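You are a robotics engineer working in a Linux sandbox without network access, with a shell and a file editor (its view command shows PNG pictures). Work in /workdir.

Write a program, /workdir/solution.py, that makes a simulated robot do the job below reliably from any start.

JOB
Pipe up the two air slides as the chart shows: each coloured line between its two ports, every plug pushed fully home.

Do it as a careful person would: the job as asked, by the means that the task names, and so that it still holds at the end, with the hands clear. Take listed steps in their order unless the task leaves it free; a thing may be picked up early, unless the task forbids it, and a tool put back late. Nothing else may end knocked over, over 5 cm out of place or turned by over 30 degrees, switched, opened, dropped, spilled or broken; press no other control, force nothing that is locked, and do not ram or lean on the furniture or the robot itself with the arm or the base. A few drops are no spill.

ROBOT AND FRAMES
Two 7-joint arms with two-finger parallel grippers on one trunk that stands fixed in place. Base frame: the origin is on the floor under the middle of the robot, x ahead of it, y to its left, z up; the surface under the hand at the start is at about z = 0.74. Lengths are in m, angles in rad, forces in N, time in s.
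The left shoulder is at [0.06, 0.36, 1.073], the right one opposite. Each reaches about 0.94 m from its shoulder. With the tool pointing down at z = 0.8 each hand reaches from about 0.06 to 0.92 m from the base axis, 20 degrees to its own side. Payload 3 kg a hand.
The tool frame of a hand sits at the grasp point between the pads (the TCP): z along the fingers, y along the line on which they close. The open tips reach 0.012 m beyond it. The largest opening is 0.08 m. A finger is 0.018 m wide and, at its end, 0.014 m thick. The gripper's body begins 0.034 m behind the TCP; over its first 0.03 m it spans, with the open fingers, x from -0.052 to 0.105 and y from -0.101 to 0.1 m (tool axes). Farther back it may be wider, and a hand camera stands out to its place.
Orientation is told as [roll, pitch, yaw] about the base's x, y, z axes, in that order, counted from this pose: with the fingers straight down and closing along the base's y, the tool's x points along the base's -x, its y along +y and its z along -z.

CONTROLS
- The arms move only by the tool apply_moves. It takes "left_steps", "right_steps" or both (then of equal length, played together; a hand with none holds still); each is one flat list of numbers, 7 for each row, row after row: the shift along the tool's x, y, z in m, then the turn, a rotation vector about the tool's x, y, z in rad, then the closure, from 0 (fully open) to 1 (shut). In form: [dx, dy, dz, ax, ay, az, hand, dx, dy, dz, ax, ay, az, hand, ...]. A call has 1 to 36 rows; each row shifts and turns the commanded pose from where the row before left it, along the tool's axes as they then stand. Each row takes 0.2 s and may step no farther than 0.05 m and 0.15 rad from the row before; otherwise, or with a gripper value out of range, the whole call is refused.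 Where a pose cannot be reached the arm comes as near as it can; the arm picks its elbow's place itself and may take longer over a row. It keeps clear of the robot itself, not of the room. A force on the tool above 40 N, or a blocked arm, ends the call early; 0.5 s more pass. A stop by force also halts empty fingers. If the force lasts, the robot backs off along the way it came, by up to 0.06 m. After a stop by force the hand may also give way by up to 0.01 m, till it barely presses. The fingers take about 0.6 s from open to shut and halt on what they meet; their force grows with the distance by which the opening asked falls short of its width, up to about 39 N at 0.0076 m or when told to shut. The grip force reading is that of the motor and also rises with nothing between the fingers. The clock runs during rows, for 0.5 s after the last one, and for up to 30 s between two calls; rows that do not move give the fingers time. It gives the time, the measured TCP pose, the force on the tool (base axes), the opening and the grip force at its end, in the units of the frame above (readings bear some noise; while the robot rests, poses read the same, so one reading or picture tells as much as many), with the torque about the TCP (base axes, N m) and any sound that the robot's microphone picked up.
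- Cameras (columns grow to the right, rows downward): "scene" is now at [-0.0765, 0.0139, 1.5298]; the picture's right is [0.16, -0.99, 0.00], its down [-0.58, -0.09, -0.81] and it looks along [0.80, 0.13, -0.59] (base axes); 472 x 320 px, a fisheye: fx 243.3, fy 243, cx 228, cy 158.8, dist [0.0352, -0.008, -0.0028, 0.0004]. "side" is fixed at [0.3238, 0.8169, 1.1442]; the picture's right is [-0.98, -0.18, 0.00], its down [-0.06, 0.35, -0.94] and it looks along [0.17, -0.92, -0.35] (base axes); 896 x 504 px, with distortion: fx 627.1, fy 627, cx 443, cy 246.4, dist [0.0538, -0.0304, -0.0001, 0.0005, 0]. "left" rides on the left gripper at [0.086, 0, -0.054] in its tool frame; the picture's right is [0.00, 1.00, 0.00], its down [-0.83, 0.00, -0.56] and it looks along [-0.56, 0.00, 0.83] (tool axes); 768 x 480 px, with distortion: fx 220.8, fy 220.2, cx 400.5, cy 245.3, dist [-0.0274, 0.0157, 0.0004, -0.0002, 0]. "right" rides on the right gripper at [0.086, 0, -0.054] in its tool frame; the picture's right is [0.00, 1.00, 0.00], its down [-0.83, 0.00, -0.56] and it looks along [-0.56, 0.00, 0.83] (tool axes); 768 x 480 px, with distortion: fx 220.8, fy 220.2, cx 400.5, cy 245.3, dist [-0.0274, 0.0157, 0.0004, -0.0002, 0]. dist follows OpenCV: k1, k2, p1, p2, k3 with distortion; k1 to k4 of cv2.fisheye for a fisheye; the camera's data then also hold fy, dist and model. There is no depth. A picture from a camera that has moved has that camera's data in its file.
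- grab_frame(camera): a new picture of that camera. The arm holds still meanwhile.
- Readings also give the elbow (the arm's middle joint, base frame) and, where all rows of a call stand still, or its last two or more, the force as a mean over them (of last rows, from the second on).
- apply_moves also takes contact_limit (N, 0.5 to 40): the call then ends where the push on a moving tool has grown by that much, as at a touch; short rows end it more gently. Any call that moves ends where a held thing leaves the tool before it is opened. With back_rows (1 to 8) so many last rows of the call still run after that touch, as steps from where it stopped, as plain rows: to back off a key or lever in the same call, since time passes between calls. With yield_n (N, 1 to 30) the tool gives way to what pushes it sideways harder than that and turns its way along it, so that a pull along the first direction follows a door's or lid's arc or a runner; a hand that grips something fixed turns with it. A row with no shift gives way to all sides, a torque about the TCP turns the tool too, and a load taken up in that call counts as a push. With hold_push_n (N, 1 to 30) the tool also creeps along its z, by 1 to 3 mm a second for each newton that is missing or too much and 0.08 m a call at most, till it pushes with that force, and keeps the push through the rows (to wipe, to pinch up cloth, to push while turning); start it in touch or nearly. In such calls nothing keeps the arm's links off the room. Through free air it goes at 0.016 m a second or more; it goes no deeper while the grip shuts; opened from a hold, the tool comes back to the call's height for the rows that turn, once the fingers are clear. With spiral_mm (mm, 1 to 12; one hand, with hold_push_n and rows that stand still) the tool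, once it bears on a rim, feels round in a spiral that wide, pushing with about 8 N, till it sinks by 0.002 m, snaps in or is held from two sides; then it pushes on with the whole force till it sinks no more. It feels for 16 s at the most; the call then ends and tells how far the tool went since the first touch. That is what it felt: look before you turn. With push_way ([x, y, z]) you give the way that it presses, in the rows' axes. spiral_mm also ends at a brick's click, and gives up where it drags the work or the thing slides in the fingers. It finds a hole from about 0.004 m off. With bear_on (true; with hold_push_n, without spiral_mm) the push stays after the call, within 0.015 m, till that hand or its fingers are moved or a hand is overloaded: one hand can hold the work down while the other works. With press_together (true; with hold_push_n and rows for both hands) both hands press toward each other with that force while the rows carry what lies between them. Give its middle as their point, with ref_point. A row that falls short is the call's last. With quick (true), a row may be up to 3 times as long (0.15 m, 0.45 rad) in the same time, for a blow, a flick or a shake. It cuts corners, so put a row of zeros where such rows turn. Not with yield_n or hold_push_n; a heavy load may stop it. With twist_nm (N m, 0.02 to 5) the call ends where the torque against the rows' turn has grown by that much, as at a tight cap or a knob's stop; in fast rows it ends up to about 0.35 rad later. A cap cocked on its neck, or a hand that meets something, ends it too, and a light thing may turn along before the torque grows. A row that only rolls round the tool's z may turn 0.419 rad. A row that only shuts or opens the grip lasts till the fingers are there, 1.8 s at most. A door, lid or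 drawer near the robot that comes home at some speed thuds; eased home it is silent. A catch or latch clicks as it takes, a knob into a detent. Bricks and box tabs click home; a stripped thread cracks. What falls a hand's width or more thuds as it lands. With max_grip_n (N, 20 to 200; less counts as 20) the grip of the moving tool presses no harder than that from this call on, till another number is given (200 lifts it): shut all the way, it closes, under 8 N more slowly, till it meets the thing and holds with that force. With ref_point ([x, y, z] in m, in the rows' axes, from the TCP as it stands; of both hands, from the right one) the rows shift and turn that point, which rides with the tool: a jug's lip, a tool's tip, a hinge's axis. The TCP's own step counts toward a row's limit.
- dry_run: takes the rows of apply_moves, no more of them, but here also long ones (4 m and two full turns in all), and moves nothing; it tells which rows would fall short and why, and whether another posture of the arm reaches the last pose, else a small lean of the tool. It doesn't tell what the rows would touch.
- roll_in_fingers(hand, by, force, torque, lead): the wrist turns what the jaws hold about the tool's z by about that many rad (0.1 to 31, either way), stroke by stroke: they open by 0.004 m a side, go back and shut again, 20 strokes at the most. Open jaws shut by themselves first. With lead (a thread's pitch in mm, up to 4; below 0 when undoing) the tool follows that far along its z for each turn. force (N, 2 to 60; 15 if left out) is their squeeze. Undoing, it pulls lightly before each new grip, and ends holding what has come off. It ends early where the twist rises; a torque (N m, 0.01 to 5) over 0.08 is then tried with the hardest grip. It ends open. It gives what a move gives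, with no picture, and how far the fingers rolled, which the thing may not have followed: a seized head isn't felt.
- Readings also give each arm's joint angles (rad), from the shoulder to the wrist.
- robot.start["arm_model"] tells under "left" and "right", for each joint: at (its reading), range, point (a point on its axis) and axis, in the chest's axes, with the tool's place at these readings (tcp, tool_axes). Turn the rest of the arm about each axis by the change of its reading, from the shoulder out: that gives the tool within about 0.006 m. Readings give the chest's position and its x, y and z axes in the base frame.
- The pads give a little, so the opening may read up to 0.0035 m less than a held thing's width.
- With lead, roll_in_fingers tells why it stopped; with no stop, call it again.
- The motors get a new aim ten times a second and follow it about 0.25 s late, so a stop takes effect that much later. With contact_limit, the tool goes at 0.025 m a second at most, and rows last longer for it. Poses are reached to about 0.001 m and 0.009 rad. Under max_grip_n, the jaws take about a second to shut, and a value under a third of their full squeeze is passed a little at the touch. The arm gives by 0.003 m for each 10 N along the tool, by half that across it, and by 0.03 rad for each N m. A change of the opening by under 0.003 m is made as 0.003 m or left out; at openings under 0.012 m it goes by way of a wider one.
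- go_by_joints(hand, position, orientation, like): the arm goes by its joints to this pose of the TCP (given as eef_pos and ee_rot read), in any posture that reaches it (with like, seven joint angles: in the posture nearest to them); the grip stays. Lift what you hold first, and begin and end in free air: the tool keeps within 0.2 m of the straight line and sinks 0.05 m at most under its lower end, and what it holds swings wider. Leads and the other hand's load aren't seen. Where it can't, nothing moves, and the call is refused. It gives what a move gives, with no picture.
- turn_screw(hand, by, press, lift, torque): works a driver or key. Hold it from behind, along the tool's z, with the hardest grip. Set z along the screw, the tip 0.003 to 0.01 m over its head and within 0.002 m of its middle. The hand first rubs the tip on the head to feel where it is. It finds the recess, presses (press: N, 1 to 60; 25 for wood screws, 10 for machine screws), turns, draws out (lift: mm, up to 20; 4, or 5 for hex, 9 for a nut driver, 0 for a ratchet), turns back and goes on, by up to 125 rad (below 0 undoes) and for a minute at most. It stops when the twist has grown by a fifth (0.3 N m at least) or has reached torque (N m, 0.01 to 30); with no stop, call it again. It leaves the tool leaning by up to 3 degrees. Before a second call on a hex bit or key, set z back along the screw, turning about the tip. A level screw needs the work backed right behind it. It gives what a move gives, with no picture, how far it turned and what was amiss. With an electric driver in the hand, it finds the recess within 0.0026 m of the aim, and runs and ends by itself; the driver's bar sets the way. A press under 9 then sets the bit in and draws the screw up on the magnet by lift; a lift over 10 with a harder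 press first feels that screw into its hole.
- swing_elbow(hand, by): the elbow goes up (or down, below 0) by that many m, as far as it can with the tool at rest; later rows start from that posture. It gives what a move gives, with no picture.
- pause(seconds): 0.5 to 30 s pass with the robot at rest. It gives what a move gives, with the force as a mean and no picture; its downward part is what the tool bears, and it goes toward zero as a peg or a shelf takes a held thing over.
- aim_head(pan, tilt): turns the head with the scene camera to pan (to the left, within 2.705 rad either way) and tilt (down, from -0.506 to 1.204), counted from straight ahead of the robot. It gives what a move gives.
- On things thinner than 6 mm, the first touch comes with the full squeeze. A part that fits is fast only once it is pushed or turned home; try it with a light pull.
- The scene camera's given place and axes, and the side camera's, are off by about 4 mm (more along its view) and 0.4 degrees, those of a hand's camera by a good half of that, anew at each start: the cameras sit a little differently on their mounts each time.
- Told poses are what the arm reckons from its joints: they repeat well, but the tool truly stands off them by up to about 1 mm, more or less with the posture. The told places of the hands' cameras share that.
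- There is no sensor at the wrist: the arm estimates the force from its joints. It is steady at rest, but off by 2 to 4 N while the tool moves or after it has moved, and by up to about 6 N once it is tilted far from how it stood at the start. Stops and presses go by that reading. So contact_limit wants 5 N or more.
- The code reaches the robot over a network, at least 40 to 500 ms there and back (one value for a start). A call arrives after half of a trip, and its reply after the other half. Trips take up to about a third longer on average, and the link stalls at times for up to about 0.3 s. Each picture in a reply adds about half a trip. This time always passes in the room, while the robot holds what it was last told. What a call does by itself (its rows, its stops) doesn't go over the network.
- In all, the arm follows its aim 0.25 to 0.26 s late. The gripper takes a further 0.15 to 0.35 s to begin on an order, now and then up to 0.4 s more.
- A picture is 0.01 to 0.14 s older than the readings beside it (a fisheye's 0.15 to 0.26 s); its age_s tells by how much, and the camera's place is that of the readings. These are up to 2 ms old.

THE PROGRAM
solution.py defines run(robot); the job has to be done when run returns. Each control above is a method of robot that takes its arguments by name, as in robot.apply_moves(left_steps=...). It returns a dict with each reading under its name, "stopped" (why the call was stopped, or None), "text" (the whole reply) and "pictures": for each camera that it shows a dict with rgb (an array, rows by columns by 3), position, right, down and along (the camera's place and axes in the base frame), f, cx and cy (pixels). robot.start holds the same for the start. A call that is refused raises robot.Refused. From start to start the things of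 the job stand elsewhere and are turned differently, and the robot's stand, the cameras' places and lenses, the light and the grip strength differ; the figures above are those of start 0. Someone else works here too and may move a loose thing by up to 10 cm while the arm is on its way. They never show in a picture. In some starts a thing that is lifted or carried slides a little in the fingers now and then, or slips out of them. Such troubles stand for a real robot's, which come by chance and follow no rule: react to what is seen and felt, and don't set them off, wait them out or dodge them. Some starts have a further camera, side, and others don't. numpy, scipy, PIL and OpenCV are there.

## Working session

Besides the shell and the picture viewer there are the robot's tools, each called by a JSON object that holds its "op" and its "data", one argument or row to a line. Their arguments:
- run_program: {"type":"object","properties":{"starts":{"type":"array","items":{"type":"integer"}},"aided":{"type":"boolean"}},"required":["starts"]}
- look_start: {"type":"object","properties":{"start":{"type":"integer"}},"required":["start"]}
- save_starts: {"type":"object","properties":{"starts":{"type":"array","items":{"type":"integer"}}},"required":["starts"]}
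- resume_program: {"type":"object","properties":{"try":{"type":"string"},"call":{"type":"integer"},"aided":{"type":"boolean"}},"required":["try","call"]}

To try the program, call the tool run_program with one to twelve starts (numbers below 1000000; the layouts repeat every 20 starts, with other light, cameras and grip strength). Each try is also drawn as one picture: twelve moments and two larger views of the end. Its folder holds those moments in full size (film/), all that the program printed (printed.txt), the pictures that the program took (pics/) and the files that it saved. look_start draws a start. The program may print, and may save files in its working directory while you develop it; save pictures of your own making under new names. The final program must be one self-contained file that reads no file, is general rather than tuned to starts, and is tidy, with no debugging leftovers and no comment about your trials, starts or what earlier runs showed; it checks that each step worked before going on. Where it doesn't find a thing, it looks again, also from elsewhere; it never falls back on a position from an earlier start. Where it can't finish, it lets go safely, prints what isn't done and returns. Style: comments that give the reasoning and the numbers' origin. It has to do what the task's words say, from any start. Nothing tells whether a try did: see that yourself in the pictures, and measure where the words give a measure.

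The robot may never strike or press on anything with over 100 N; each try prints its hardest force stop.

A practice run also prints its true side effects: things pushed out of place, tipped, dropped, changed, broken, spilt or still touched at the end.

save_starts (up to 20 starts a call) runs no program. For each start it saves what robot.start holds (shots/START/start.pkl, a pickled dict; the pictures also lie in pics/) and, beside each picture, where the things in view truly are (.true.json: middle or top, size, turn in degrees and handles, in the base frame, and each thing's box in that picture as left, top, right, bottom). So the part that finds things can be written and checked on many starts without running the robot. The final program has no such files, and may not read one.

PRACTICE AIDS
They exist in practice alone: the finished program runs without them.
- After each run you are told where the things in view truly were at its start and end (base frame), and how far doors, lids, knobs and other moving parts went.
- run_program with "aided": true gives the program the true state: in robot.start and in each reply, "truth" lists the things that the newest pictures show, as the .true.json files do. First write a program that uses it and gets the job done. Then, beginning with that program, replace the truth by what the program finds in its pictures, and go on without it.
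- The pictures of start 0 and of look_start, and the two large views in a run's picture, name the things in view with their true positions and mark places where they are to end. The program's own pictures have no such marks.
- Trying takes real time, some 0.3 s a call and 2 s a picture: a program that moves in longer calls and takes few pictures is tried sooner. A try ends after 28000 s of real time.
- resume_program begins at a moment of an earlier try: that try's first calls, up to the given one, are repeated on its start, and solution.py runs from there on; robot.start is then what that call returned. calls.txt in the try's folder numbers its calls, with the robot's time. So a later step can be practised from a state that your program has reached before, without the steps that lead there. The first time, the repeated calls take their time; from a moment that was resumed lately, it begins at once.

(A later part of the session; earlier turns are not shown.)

View /workdir/dev/wr0.png

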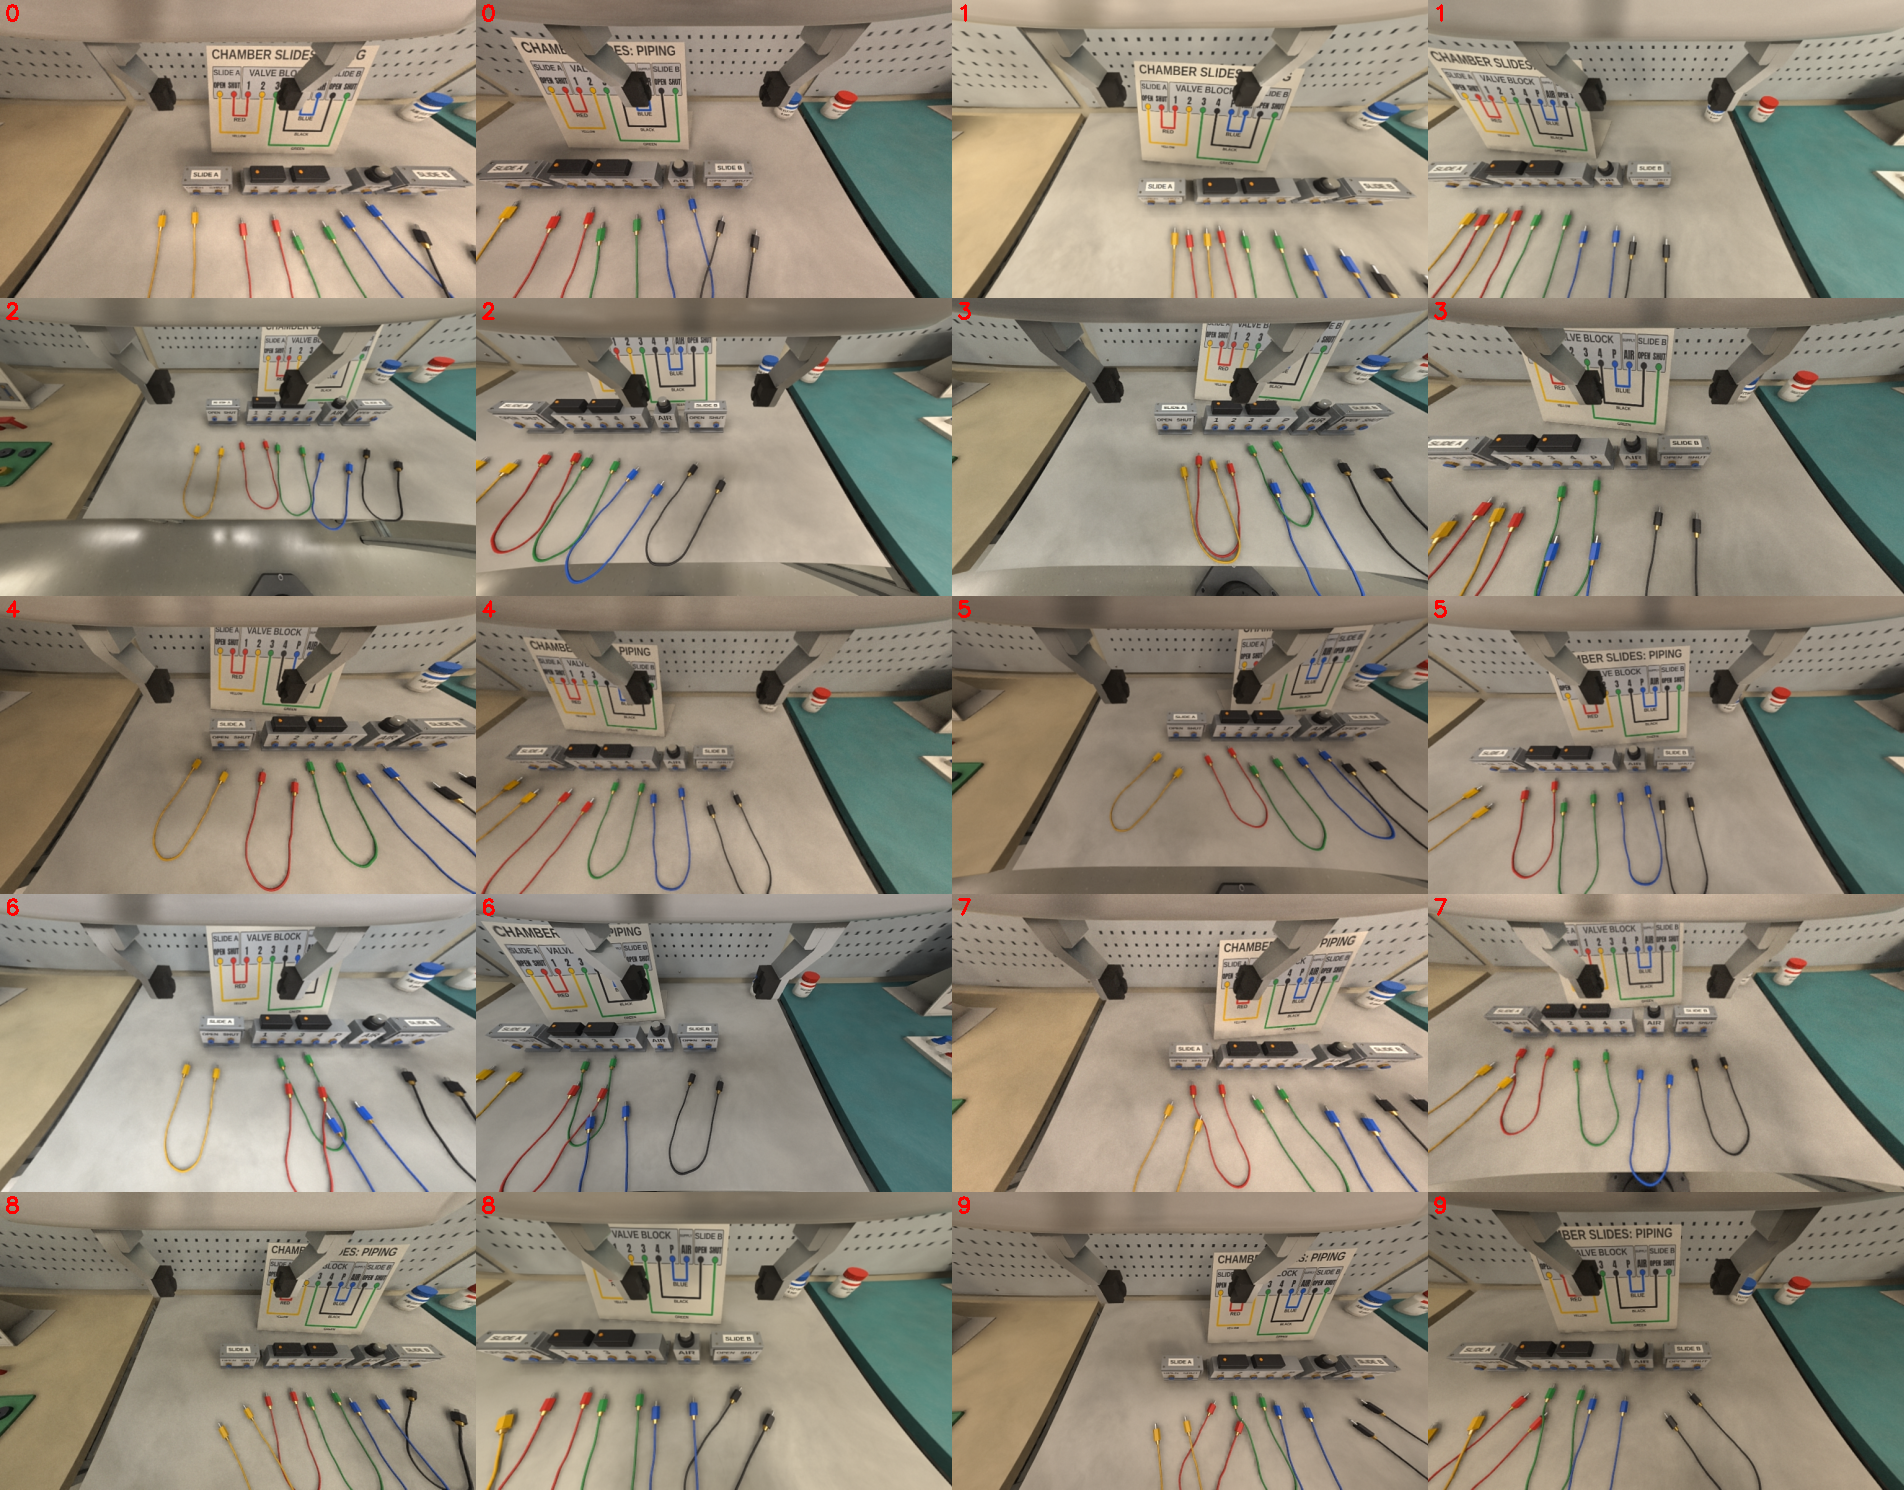

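View /workdir/dev/wr1.png

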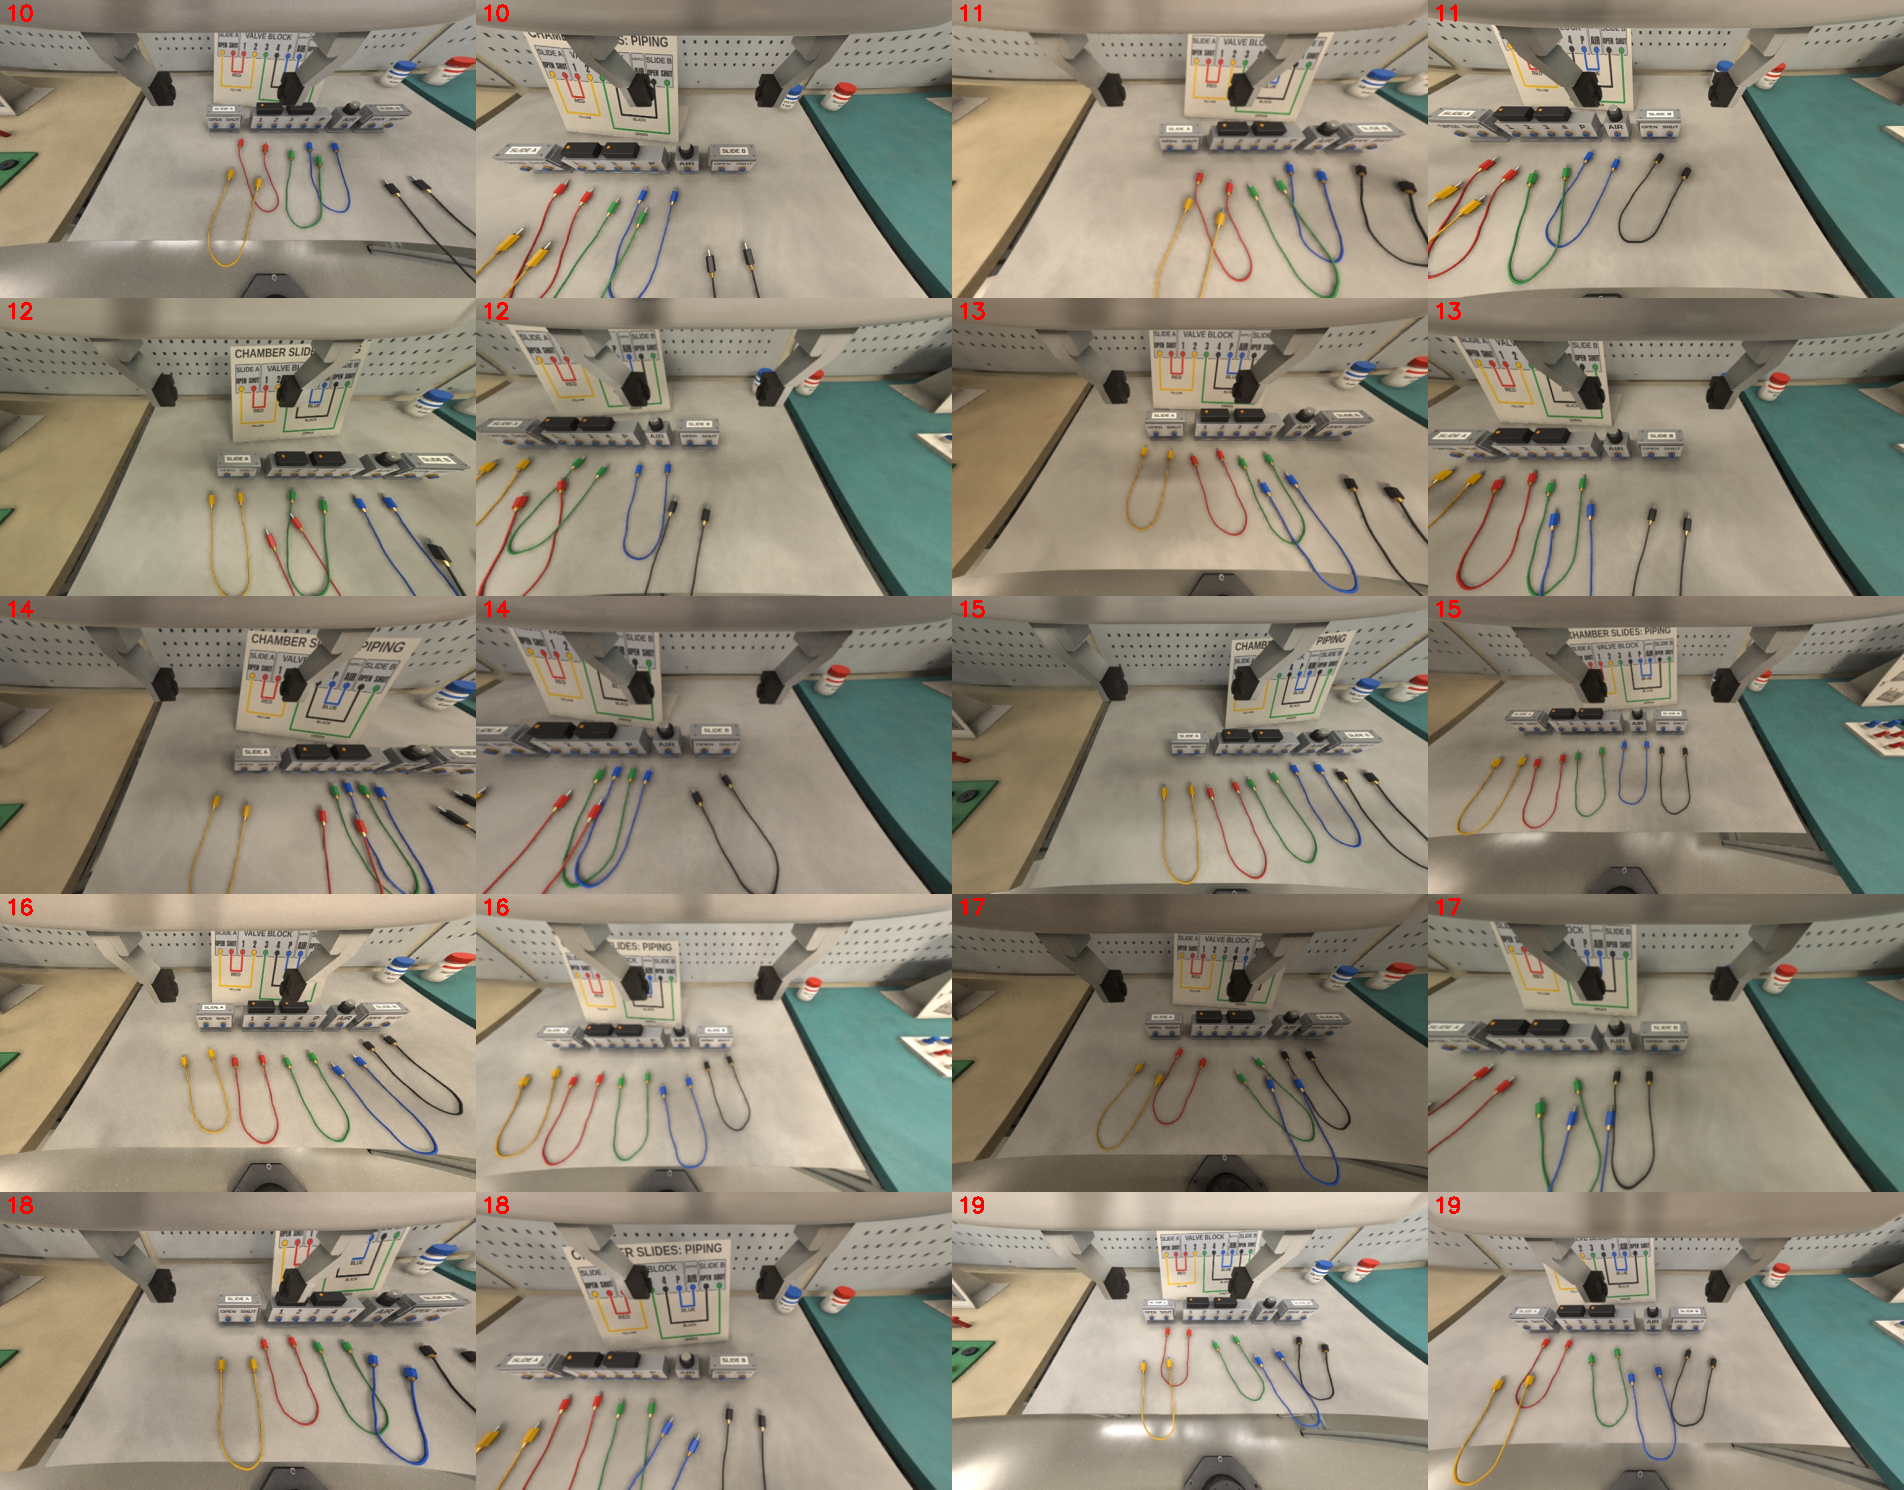

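```bash
cd /workdir; cat > dev/base.py <<'EOF'
import numpy as np, cv2, pickle
from scipy.spatial.transform import Rotation as Rot
R0=np.diag([-1.,1.,-1.])
def ori(roll=0,pitch=0,yaw=0): return Rot.from_euler('xyz',[roll,pitch,yaw]).as_matrix()@R0
LOG=[]
class Arm:
    def __init__(s,robot,name):
        s.r=robot; s.n=name; s.g=1-robot.start[name+'_gripper_width']/0.08; s.g=float(np.clip(s.g,0,1)); s.read(robot.start)
    def read(s,rep):
        s.rep=rep; s.p=np.array(rep[s.n+'_eef_pos']); s.R=ori(*rep[s.n+'_ee_rot']); s.F=np.array(rep[s.n+'_ft_force']); s.w=rep[s.n+'_gripper_width']
    def rows(s,way,step=0.04,turn=0.12):
        p,R=s.p,s.R; out=[]
        for (p1,R1,g) in way:
            p1=np.array(p1,float); rv=Rot.from_matrix(R.T@R1).as_rotvec()
            n=max(1,int(np.ceil(max(np.linalg.norm(p1-p)/step,np.linalg.norm(rv)/turn))))
            for i in range(n):
                Ri=R@Rot.from_rotvec(rv*i/n).as_matrix()
                out.append([*(Ri.T@(p1-p)/n),*(rv/n),g])
            p,R=p1,R1
        return out
    def run(s,rows,**kw):
        for i in range(0,len(rows),36):
            rep=s.r.apply_moves(**{s.n+'_steps':[float(x) for r in rows[i:i+36] for x in r]},**kw)
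            s.read(rep)
            if rep['stopped']: print('STOP',rep['stopped']); break
        return rep
    def go(s,p,R=None,g=None,step=0.04,hold=0,**kw):
        if g is not None: s.g=g
        return s.run(s.rows([(p,s.R if R is None else R,s.g)],step)+[[0]*6+[s.g]]*hold,**kw)
    def look(s,tag,cam=None):
        rep=s.r.grab_frame(camera=cam or s.n)
        pickle.dump(rep,open(f'{tag}.pkl','wb'))
        return rep['pictures'][cam or s.n]
EOF
cat dev/base.py > solution.py; cat >> solution.py <<'EOF'
def run(robot):
    L=Arm(robot,'left'); R=Arm(robot,'right')
    print(robot.start.get('truth'))
    rep=L.go([0.55,0.15,0.88],ori(0,-0.2,0)); print(rep['text']); print(rep.keys(), list(rep['pictures']))
    R.go([0.5,-0.45,1.0],ori())
    k=0
    for p,pit in [([0.55,0.15,0.88],-0.2),([0.60,0.19,0.82],-0.25),([0.60,0.10,0.82],-0.25),([0.60,0.0,0.82],-0.25),([0.60,-0.1,0.82],-0.25),([0.55,-0.05,0.95],0),([0.72,-0.05,0.92],0.1),([0.72,0.15,0.92],0.1)]:
        rep=L.go(p,ori(0,pit,0)); print(L.p,rep['left_ee_rot'],rep['time']); L.look(f'e{k}'); k+=1
    L.go([0.5,0.35,0.9],ori())
    L.go([0.45,0.5,0.9],ori()); L.look('side0','side')
    L.go([0.45,0.5,0.9],ori(0,0,1.2)); L.look('side1','side')
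    L.go([0.45,0.5,0.9],ori(0,0,1.2),g=0.8,hold=3); L.look('side2','side'); L.look('closed')
    rep=robot.grab_frame(camera='left'); print(rep['text'], rep.keys())
    for p,pit in [([0.55,-0.2,0.88],-0.2),([0.60,-0.28,0.82],-0.25),([0.60,-0.18,0.82],-0.25),([0.60,-0.08,0.82],-0.25),([0.72,-0.25,0.92],0.1)]:
        rep=R.go(p,ori(0,pit,0)); print(R.p,rep['right_ee_rot']); R.look(f'e{k}'); k+=1
EOF
```

```text
(no output)
```

{"op": "run_program", "data": {
  "starts": [0],
  "aided": true
}}

```text
start 0: the program ran to its end; ended at 37 s after 37 calls; force stops 1, the hardest at 41 N; side effects: none; picture: runs/002_start0/film.png
truly, at the start (base frame, m): yellow air line middle [0.448, 0.289, 0.743]; yellow plug middle [0.565, 0.342, 0.748], turned -85.0 degrees; yellow plug middle [0.573, 0.259, 0.748], turned -85.0 degrees; red air line middle [0.43, 0.083, 0.743]; red plug middle [0.547, 0.136, 0.748], turned -85.0 degrees; red plug middle [0.555, 0.052, 0.748], turned -85.0 degrees; green air line middle [0.412, -0.062, 0.743]; green plug middle [0.52, 0.008, 0.748], turned -76.0 degrees; green plug middle [0.54, -0.074, 0.748], turned -76.0 degrees; blue air line middle [0.461, -0.208, 0.743]; blue plug middle [0.563, -0.131, 0.748], turned -72.0 degrees; blue plug middle [0.59, -0.211, 0.748], turned -73.0 degrees; black air line middle [0.408, -0.28, 0.744]; black plug middle [0.537, -0.284, 0.748], turned -110.0 degrees; black plug middle [0.506, -0.363, 0.748], turned -110.0 degrees; piping chart middle [0.864, 0.017, 0.873], turned -91.0 degrees
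truly, at the end (base frame, m): yellow air line middle [0.448, 0.289, 0.743]; yellow plug middle [0.565, 0.342, 0.748], turned -85.0 degrees; yellow plug middle [0.573, 0.259, 0.748], turned -85.0 degrees; red air line middle [0.43, 0.083, 0.743]; red plug middle [0.547, 0.136, 0.748], turned -85.0 degrees; red plug middle [0.555, 0.052, 0.748], turned -85.0 degrees; green air line middle [0.412, -0.062, 0.743]; green plug middle [0.52, 0.008, 0.748], turned -76.0 degrees; green plug middle [0.54, -0.074, 0.748], turned -76.0 degrees; blue air line middle [0.461, -0.208, 0.743]; blue plug middle [0.563, -0.131, 0.748], turned -72.0 degrees; blue plug middle [0.59, -0.211, 0.748], turned -73.0 degrees; black air line middle [0.408, -0.28, 0.744]; black plug middle [0.537, -0.284, 0.748], turned -110.0 degrees; black plug middle [0.506, -0.363, 0.748], turned -110.0 degrees; piping chart middle [0.864, 0.017, 0.873], turned -91.0 degrees
: [0.74, 0.756]}, {'name': 'black plug', 'centre': [0.506, -0.363, 0.748], 'size': [0.018, 0.016, 0.047], 'yaw': -110.0, 'tilt': 90, 'foot_top_z': [0.74, 0.756]}, {'name': 'piping chart', 'centre': [0.864, 0.017, 0.873], 'size': [0.42, 0.193, 0.265], 'yaw': -91.0, 'tilt': 0, 'foot_top_z': [0.74, 1.005]}]
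time: 1.9
left_eef_pos: [0.5504, 0.1494, 0.8803]
left_ee_rot: [-0.002, -0.199, -0.003]
left_ft_force: [-0.6, 0.3, 1.0]
left_wrist_torque: [0.04, -0.03, 0.05]
left_gripper_width: 0.0801
left_grip_force: 0.0
left_joint angles: [0.302, 0.227, 0.091, 2.4, -0.279, 0.344, 0.641]
left_elbow: [0.2019, 0.3078, 1.3619]
right_eef_pos: [0.5949, -0.2438, 1.0871]
right_ee_rot: [-0.002, 0.002, 0.0]
right_ft_force: [-1.3, 0.0, -0.1]
right_wrist_torque: [-0.1, -0.13, 0.03]
right_gripper_width: 0.0801
right_grip_force: 0.1
right_joint angles: [0.129, -0.01, 0.084, 2.04, 0.0, 1.114, 0.213]
right_elbow: [0.137, -0.3429, 1.3898]
left joints allow a turn about the tool's z of: [4.887, -2.443]
chest position: [-0.0002, 0.0, 1.0731]
chest axes: [[1.0, 0.0, 0.0002], [0.0, 1.0, -0.0001], [-0.0002, 0.0001, 1.0]]
head pan, tilt: [0.159, 0.627]
dict_keys(['stopped', 'text', 'time', 'left_eef_pos', 'left_ee_rot', 'left_ft_force', 'left_wrist_torque', 'left_gripper_width', 'left_grip_force', 'left_joint angles', 'left_elbow', 'right_eef_pos', 'right_ee_rot', 'right_ft_force', 'right_wrist_torque', 'right_gripper_width', 'right_grip_force', 'right_joint angles', 'right_elbow', "left joints allow a turn about the tool's z of", 'chest position', 'chest axes', 'head pan, tilt', 'truth', 'pictures']) []
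[0.5498 0.1503 0.8797] [0.0, -0.204, 0.005] 4.9
[0.5994 0.1899 0.8195] [0.0, -0.244, 0.0] 6.4
[0.6001 0.1006 0.8195] [0.004, -0.253, 0.001] 8.0
[ 5.999e-01 -4.000e-04  8.205e-01] [0.002, -0.251, -0.007] 9.6
[ 0.5999 -0.0999  0.8199] [0.004, -0.246, 0.004] 11.2
[ 0.5502 -0.0495  0.9497] [-0.007, -0.007, -0.006] 13.0
[ 0.7193 -0.0489  0.9192] [-0.004, 0.106, 0.0] 15.2
[0.7192 0.1489 0.9215] [0.002, 0.096, -0.002] 17.2
taken dict_keys(['stopped', 'text', 'taken', 'truth', 'pictures'])
[ 0.5505 -0.2001  0.879 ] [-0.003, -0.201, -0.002]
[ 0.6    -0.2799  0.8201] [0.005, -0.246, 0.002]
[ 0.6007 -0.1807  0.8194] [-0.005, -0.257, -0.002]
[ 0.6    -0.0796  0.82  ] [-0.005, -0.248, -0.002]
STOP stopped in row 4 (right hand): the force on the tool passed its limit at 41 N (the readings are from after the stop); the commanded pose is now the measured one
[ 0.6282 -0.1209  0.8443] [0.026, -0.105, -0.002]
```

```bash
cd /workdir; ls runs/002_start0 runs/002_start0/pics; cat runs/002_start0/calls.txt | cut -c1-200 | tail -5; python3 -c "
import pickle,cv2,numpy as np
def L(t):
    d=pickle.load(open(f'runs/002_start0/{t}.pkl','rb'))['pictures']; return list(d.values())[0]['rgb']
M=np.vstack([np.hstack([L('e1')[::-1,::-1],L('e3')[::-1,::-1]]),np.hstack([L('e6')[::-1,::-1],L('closed')[::-1,::-1]])])
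cv2.imwrite('dev/a.png',M[...,::-1])
M=np.hstack([L('side0')[:,:650],L('side2')[:,:650]])
cv2.imwrite('dev/b.png',M[...,::-1])
"
```

```text
runs/002_start0:
calls.txt
closed.pkl
e0.pkl
e1.pkl
e10.pkl
e11.pkl
e12.pkl
e2.pkl
e3.pkl
e4.pkl
e5.pkl
e6.pkl
e7.pkl
e8.pkl
e9.pkl
film
film.png
pics
printed.txt
side0.pkl
side1.pkl
side2.pkl
solution.py

runs/002_start0/pics:
000_left.json
000_left.png
000_right.json
000_right.png
000_scene.json
000_scene.png
000_side.json
000_side.png
004_left.json
004_left.png
007_left.json
007_left.png
009_left.json
009_left.png
011_left.json
011_left.png
014_left.json
014_left.png
016_left.json
016_left.png
018_left.json
018_left.png
021_left.json
021_left.png
024_side.json
024_side.png
027_side.json
027_side.png
029_side.json
029_side.png
030_left.json
030_left.png
031_left.json
031_left.png
034_right.json
034_right.png
036_right.json
036_right.png
038_right.json
038_right.png
040_right.json
040_right.png
043_right.json
043_right.png
33 33.2 s grab_frame
34 34.6 s apply_moves
35 34.9 s grab_frame
36 36.3 s apply_moves
37 36.5 s grab_frame
```

View /workdir/dev/a.png

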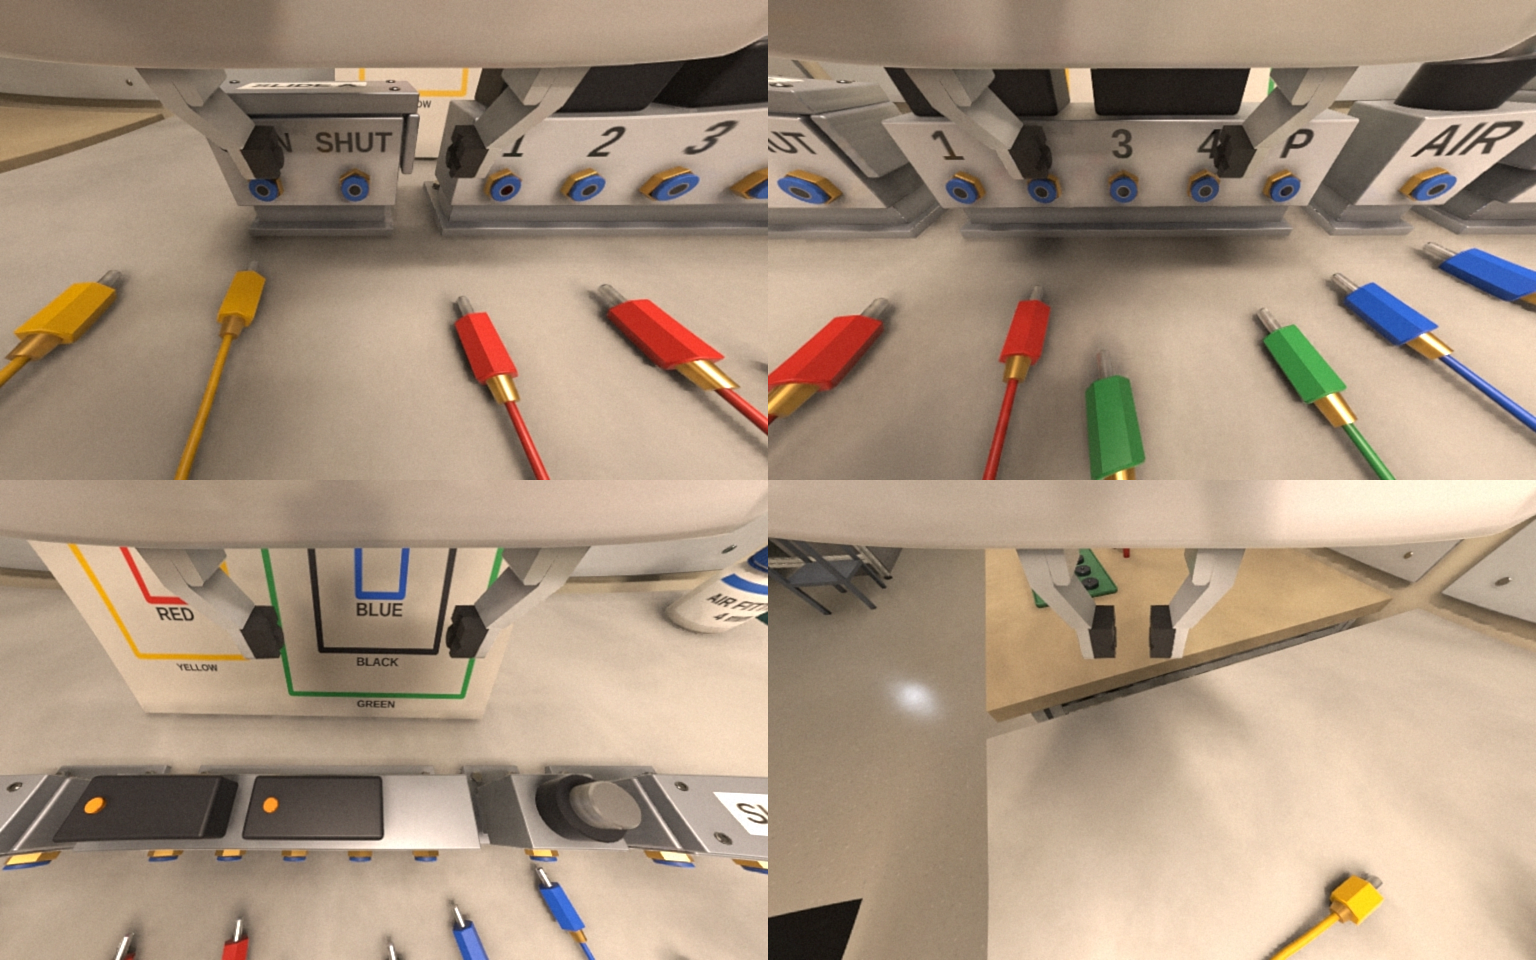

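View /workdir/dev/b.png

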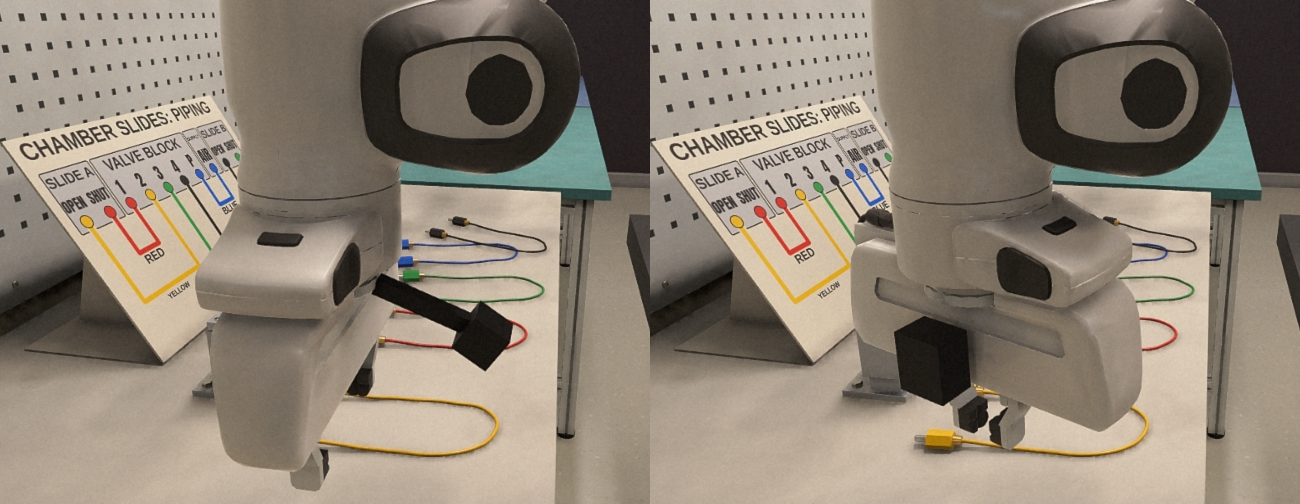

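```bash
cd /workdir; cat > dev/cam.py <<'EOF'
import numpy as np, cv2, pickle, json
class Cam:
    def __init__(s,d):
        s.rgb=d['rgb']; s.p=np.array(d['position'],float)
        M=np.array([d['right'],d['down'],d['along']],float).T
        u,_,v=np.linalg.svd(M); s.R=u@v
        s.K=np.array([[d['f'],0,d['cx']],[0,d.get('fy',d['f']),d['cy']],[0,0,1.]]); s.D=np.array(d.get('dist',[0]*5),float); s.fish=d.get('model')=='fisheye'
    def proj(s,P):
        P=np.asarray(P,float); q=(P.reshape(-1,3)-s.p)@s.R
        x=q[:,0]/q[:,2]; y=q[:,1]/q[:,2]
        if s.fish:
            r=np.hypot(x,y)+1e-12; t=np.arctan(r); k=s.D; f=t*(1+k[0]*t**2+k[1]*t**4+k[2]*t**6+k[3]*t**8)/r; xd,yd=x*f,y*f
        else:
            k1,k2,p1,p2,k3=s.D; r=x*x+y*y; f=1+k1*r+k2*r*r+k3*r**3
            xd=x*f+2*p1*x*y+p2*(r+2*x*x); yd=y*f+p1*(r+2*y*y)+2*p2*x*y
        return np.stack([s.K[0,0]*xd+s.K[0,2],s.K[1,1]*yd+s.K[1,2]],-1).reshape(P.shape[:-1]+(2,))
    def ray(s,uv):
        uv=np.asarray(uv,float).reshape(-1,1,2)
        n=(cv2.fisheye.undistortPoints(uv,s.K,s.D) if s.fish else cv2.undistortPointsIter(uv,s.K,s.D,None,None,(3,50,1e-9))).reshape(-1,2)
        d=np.c_[n,np.ones(len(n))]@s.R.T
        return d/np.linalg.norm(d,axis=1,keepdims=True)
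    def ortho(s,o,ex,ey,w,h,res):
        X,Y=np.meshgrid(np.arange(w)*res,np.arange(h)*res)
        P=np.array(o)+X[...,None]*np.array(ex)+Y[...,None]*np.array(ey)
        uv=s.proj(P).astype(np.float32)
        return cv2.remap(s.rgb,uv[...,0],uv[...,1],cv2.INTER_CUBIC)
def tri(obs):
    A=np.zeros((3,3)); b=np.zeros(3)
    for c,uv in obs:
        d=c.ray(uv)[0]; M=np.eye(3)-np.outer(d,d); A+=M; b+=M@c.p
    return np.linalg.solve(A,b)
def pk(f): return Cam(list(pickle.load(open(f,'rb'))['pictures'].values())[0])
def picd(f):
    d=json.load(open(f.replace('.png','.json'))); d['rgb']=cv2.imread(f)[...,::-1].copy(); return d
def pic(f): return Cam(picd(f))
def save(f,im): cv2.imwrite(f,np.ascontiguousarray(im[...,::-1]) if im.ndim==3 else im)
EOF
cat > dev/t1.py <<'EOF'
from cam import *
C=[pk(f'../runs/002_start0/e{i}.pkl') for i in range(13)]
# blobs
obs={}
for i,c in enumerate(C):
    im=c.rgb.astype(int); m=((im[...,2]-im[...,0])>25).astype(np.uint8)
    cs,_=cv2.findContours(m,cv2.RETR_EXTERNAL,cv2.CHAIN_APPROX_NONE)
    for k in cs:
        if len(k)<25: continue
        e=cv2.fitEllipse(k); 
        if abs(cv2.contourArea(k)/(np.pi*e[1][0]*e[1][1]/4)-1)>0.04: continue
        d=c.ray(e[0])[0]; P=c.p+d*(0.78-c.p[2])/d[2]
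        if 0.62<P[0]<0.72: obs.setdefault(i,[]).append((P.round(3),np.round(e[0],1),np.round(e[1],1)))
for i in obs:
    print(i); 
    for o in sorted(obs[i],key=lambda o:-o[0][1]): print('   ',*o)
EOF
cd dev; python3 t1.py; python3 -c "
from cam import *
a=pk('../runs/002_start0/closed.pkl').rgb[::-1,::-1][100:200,290:440]
b=pk('../runs/002_start0/side2.pkl').rgb[370:470,270:420]
c=pk('../runs/002_start0/e6.pkl').rgb[::-1,::-1][100:200,180:330]
im=np.hstack([a,b,c]); im=(255*(im/255.)**0.5).astype(np.uint8)
save('a.png',cv2.resize(im,None,fx=4,fy=4,interpolation=cv2.INTER_CUBIC))"
```

```text
0
    [0.624 0.254 0.78 ] [506.6 266.6] [11.8 17.1]
    [0.625 0.198 0.78 ] [449.3 266.6] [13. 16.]
    [0.625 0.104 0.78 ] [353.8 266.5] [13.1 16.1]
    [0.625 0.052 0.78 ] [302.  266.5] [12.5 17.3]
    [0.625 0.001 0.78 ] [250.6 266.3] [11.6 18.9]
    [ 0.626 -0.051  0.78 ] [198.9 266.5] [10.5 21.1]
1
    [0.625 0.255 0.78 ] [503.7 289.4] [18.3 27.9]
    [0.627 0.197 0.78 ] [412.4 290.8] [23.7 25.5]
    [0.628 0.101 0.78 ] [261.4 290.7] [20.7 30.5]
    [0.628 0.047 0.78 ] [179.6 291.1] [19.6 36.1]
    [ 0.629 -0.007  0.78 ] [ 90.9 292.4] [18.6 47. ]
2
    [0.627 0.259 0.78 ] [651.5 289.8] [18.2 37.4]
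    [0.626 0.201 0.78 ] [559.7 289.3] [19.6 30.6]
    [0.626 0.105 0.78 ] [410.6 289.7] [23.7 25.4]
    [0.627 0.053 0.78 ] [328.1 290. ] [21.6 26.9]
    [0.628 0.    0.78 ] [246.4 290.3] [20.5 30.8]
    [ 0.628 -0.053  0.78 ] [164.1 290.7] [19.4 37.4]
    [ 0.629 -0.107  0.78 ] [ 73.  292.4] [18.8 50. ]
3
    [0.626 0.205 0.78 ] [733.  289.1] [18.6 50.9]
    [0.627 0.11  0.78 ] [573.9 288.3] [19.3 31.2]
    [0.626 0.057 0.78 ] [493.  288.3] [19.8 26.6]
    [0.627 0.005 0.78 ] [411.8 289.2] [23.1 24.7]
    [ 0.627 -0.047  0.78 ] [330.5 289.5] [20.8 26.5]
    [ 0.628 -0.1    0.78 ] [250.  290.1] [20.  30.7]
    [ 0.629 -0.196  0.78 ] [100.7 292.1] [18.6 44.9]
4
    [0.627 0.113 0.78 ] [744.3 291.7] [17.8 50.5]
    [0.627 0.062 0.78 ] [653.6 290.2] [17.9 37.7]
    [0.627 0.009 0.78 ] [572.1 289.6] [19.2 30.9]
    [ 0.626 -0.043  0.78 ] [492.  289.3] [19.6 26.1]
    [ 0.627 -0.095  0.78 ] [410.4 290.1] [22.6 23.9]
    [ 0.628 -0.189  0.78 ] [263.8 290.3] [20.4 30.2]
    [ 0.629 -0.288  0.78 ] [110.1 291.5] [19.  43.6]
5
    [ 0.622 -0.187  0.78 ] [292.1 248.6] [ 8.  13.6]
8
    [0.627 0.068 0.78 ] [673.7 268. ] [10.8 26.4]
    [0.627 0.015 0.78 ] [618.1 267.9] [11.4 22.5]
    [ 0.627 -0.038  0.78 ] [564.8 267.9] [11.9 20.1]
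    [ 0.628 -0.091  0.78 ] [511.5 267.9] [12.8 18.4]
    [ 0.628 -0.187  0.78 ] [415. 268.] [14.2 16.7]
    [ 0.628 -0.285  0.78 ] [316.4 268. ] [13.7 17.9]
    [ 0.629 -0.345  0.78 ] [257.2 268. ] [12.3 19.7]
9
    [ 0.631 -0.073  0.78 ] [720.7 292.2] [19.4 50.5]
    [ 0.631 -0.175  0.78 ] [560.7 291. ] [21.4 33.2]
    [ 0.632 -0.279  0.78 ] [403.3 291.9] [26. 27.]
    [ 0.632 -0.342  0.78 ] [306.8 291.9] [23.1 30.1]
10
    [0.632 0.026 0.78 ] [726.7 294.1] [20.  52.7]
    [ 0.632 -0.03   0.78 ] [631.4 292.4] [20.6 39.1]
    [ 0.632 -0.087  0.78 ] [544.9 292. ] [21.6 31.7]
    [ 0.632 -0.188  0.78 ] [389.  291.9] [25.7 26.8]
    [ 0.633 -0.293  0.78 ] [230.4 291.4] [21.5 34. ]
    [ 0.634 -0.359  0.78 ] [132. 292.] [20.4 42.6]
11
    [0.631 0.125 0.78 ] [719.1 293. ] [19.5 50.7]
    [0.632 0.069 0.78 ] [626.6 291.8] [20.2 37.2]
    [0.632 0.013 0.78 ] [540.9 291.5] [20.8 31. ]
    [ 0.631 -0.044  0.78 ] [455.5 291.4] [22.5 26.9]
    [ 0.632 -0.1    0.78 ] [369.4 291.5] [24.  26.3]
    [ 0.633 -0.203  0.78 ] [216.4 291.5] [20.7 34.8]
    [ 0.634 -0.31   0.78 ] [ 46.2 293.8] [19.6 57.4]
12
    [0.624 0.013 0.78 ] [607.7 235.3] [15.9 35.7]
    [ 0.624 -0.041  0.78 ] [525.7 236.1] [18.  30.3]
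    [ 0.625 -0.095  0.78 ] [442.2 237. ] [20.  27.8]
    [ 0.625 -0.193  0.78 ] [287.5 238.7] [18.4 30.3]
    [ 0.625 -0.294  0.78 ] [124.8 241.1] [16.  45.1]
```

View /workdir/dev/a.png

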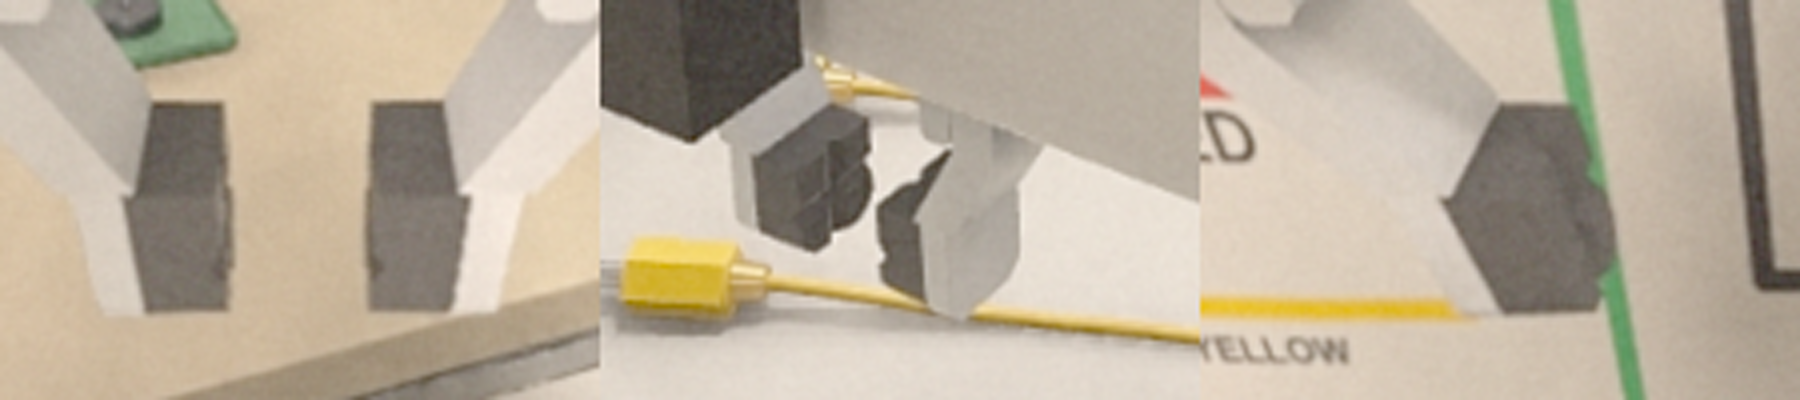

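```bash
cd /workdir/dev; cat > t2.py <<'EOF'
from cam import *
from scipy.optimize import least_squares
from scipy.spatial.transform import Rotation as Rot
import copy
C=[pk(f'../runs/002_start0/e{i}.pkl') for i in range(13)]
Y=np.array([.24,.195,.11,.065,.02,-.025,-.07,-.15,-.235,-.28])
obs=[]
for i,c in enumerate(C):
    im=c.rgb.astype(int); m=((im[...,2]-im[...,0])>25).astype(np.uint8)
    cs,_=cv2.findContours(m,cv2.RETR_EXTERNAL,cv2.CHAIN_APPROX_NONE)
    for k in cs:
        if len(k)<25: continue
        e=cv2.fitEllipse(k); 
        if abs(cv2.contourArea(k)/(np.pi*e[1][0]*e[1][1]/4)-1)>0.04: continue
        d=c.ray(e[0])[0]; P=c.p+d*(0.78-c.p[2])/d[2]
        if 0.62<P[0]<0.72:
            j=np.argmin(abs(np.array([.255,.198,.105,.053,.003,-.047,-.097,-.19,-.288,-.348])-P[1])); obs.append((i,j,e[0]))
def cams(x):
    out=[]
    for i,c in enumerate(C):
        h=x[0:6] if i<8 else x[6:12]; c2=copy.copy(c); c2.p=c.p+c.R@h[:3]; c2.R=c.R@Rot.from_rotvec(h[3:]).as_matrix(); out.append(c2)
    return out
def res(x):
    cc=cams(x); P=x[12:].reshape(10,3)
    r=[(cc[i].proj(P[j])-uv)/0.4 for i,j,uv in obs]
    return np.r_[np.ravel(r),x[:12]/np.tile([.002,.002,.004,.004,.004,.004],2)]
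x0=np.r_[np.zeros(12),np.c_[np.full(10,.63),Y,np.full(10,.78)].ravel()]
s=least_squares(res,x0,x_scale=0.001)
np.set_printoptions(suppress=True,precision=4)
print(s.x[:12],np.std(s.fun)*0.4); P=s.x[12:].reshape(10,3); print(P); print(np.diff(P[:,1]))
cc=cams(s.x); pickle.dump((cc,P),open('cal0.pkl','wb'))
EOF
python3 t2.py
```

```text
[-0.0015  0.0004 -0.0019 -0.004   0.0038  0.0019  0.0017  0.      0.0052
 -0.001   0.0018  0.0017] 0.30029935706892585
[[ 0.62    0.2516  0.7853]
 [ 0.6205  0.196   0.7853]
 [ 0.6208  0.1041  0.7853]
 [ 0.6207  0.0541  0.7853]
 [ 0.6207  0.0041  0.7854]
 [ 0.6207 -0.0458  0.7852]
 [ 0.6206 -0.0957  0.7855]
 [ 0.6205 -0.1855  0.7855]
 [ 0.6207 -0.2773  0.7856]
 [ 0.6203 -0.333   0.7856]]
[-0.0557 -0.0919 -0.05   -0.0501 -0.0499 -0.0499 -0.0898 -0.0918 -0.0557]
```

```bash
cd /workdir/dev; cat > t3.py <<'EOF'
from cam import *
cc,P=pickle.load(open('cal0.pkl','rb'))
def grid(im,res,step=0.01):
    im=im.copy(); n=int(round(step/res))
    im[::n,::4]=(255,0,255); im[::4,::n]=(255,0,255); return im
res=0.0004
a=grid(cc[0].ortho([0.627,0.32,0.89],[0,-1,0],[0,0,-1],875,400,res),res)
b=grid(cc[8].ortho([0.627,-0.03,0.89],[0,-1,0],[0,0,-1],875,400,res),res)
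res=0.0001
c=grid(cc[3].ortho([0.6206,0.0041+.015,0.7853+.015],[0,-1,0],[0,0,-1],300,300,res),res,0.005)
# green plug at .54,-.074 yaw 14
u=np.array([np.cos(np.radians(14)),np.sin(np.radians(14)),0]); v=np.array([u[1],-u[0],0])
d=grid(cc[3].ortho(np.array([.54,-.074,.748])-.035*u-.015*v,u,v,700,300,res),res,0.005)
e=grid(cc[4].ortho(np.array([.54,-.074,.748])-.035*u-.015*v,u,v,750,300,res),res,0.005)
save('a.png',np.vstack([np.hstack([a,b]),np.hstack([c,d,e])]))
EOF
python3 t3.py
```

```text
(no output)
```

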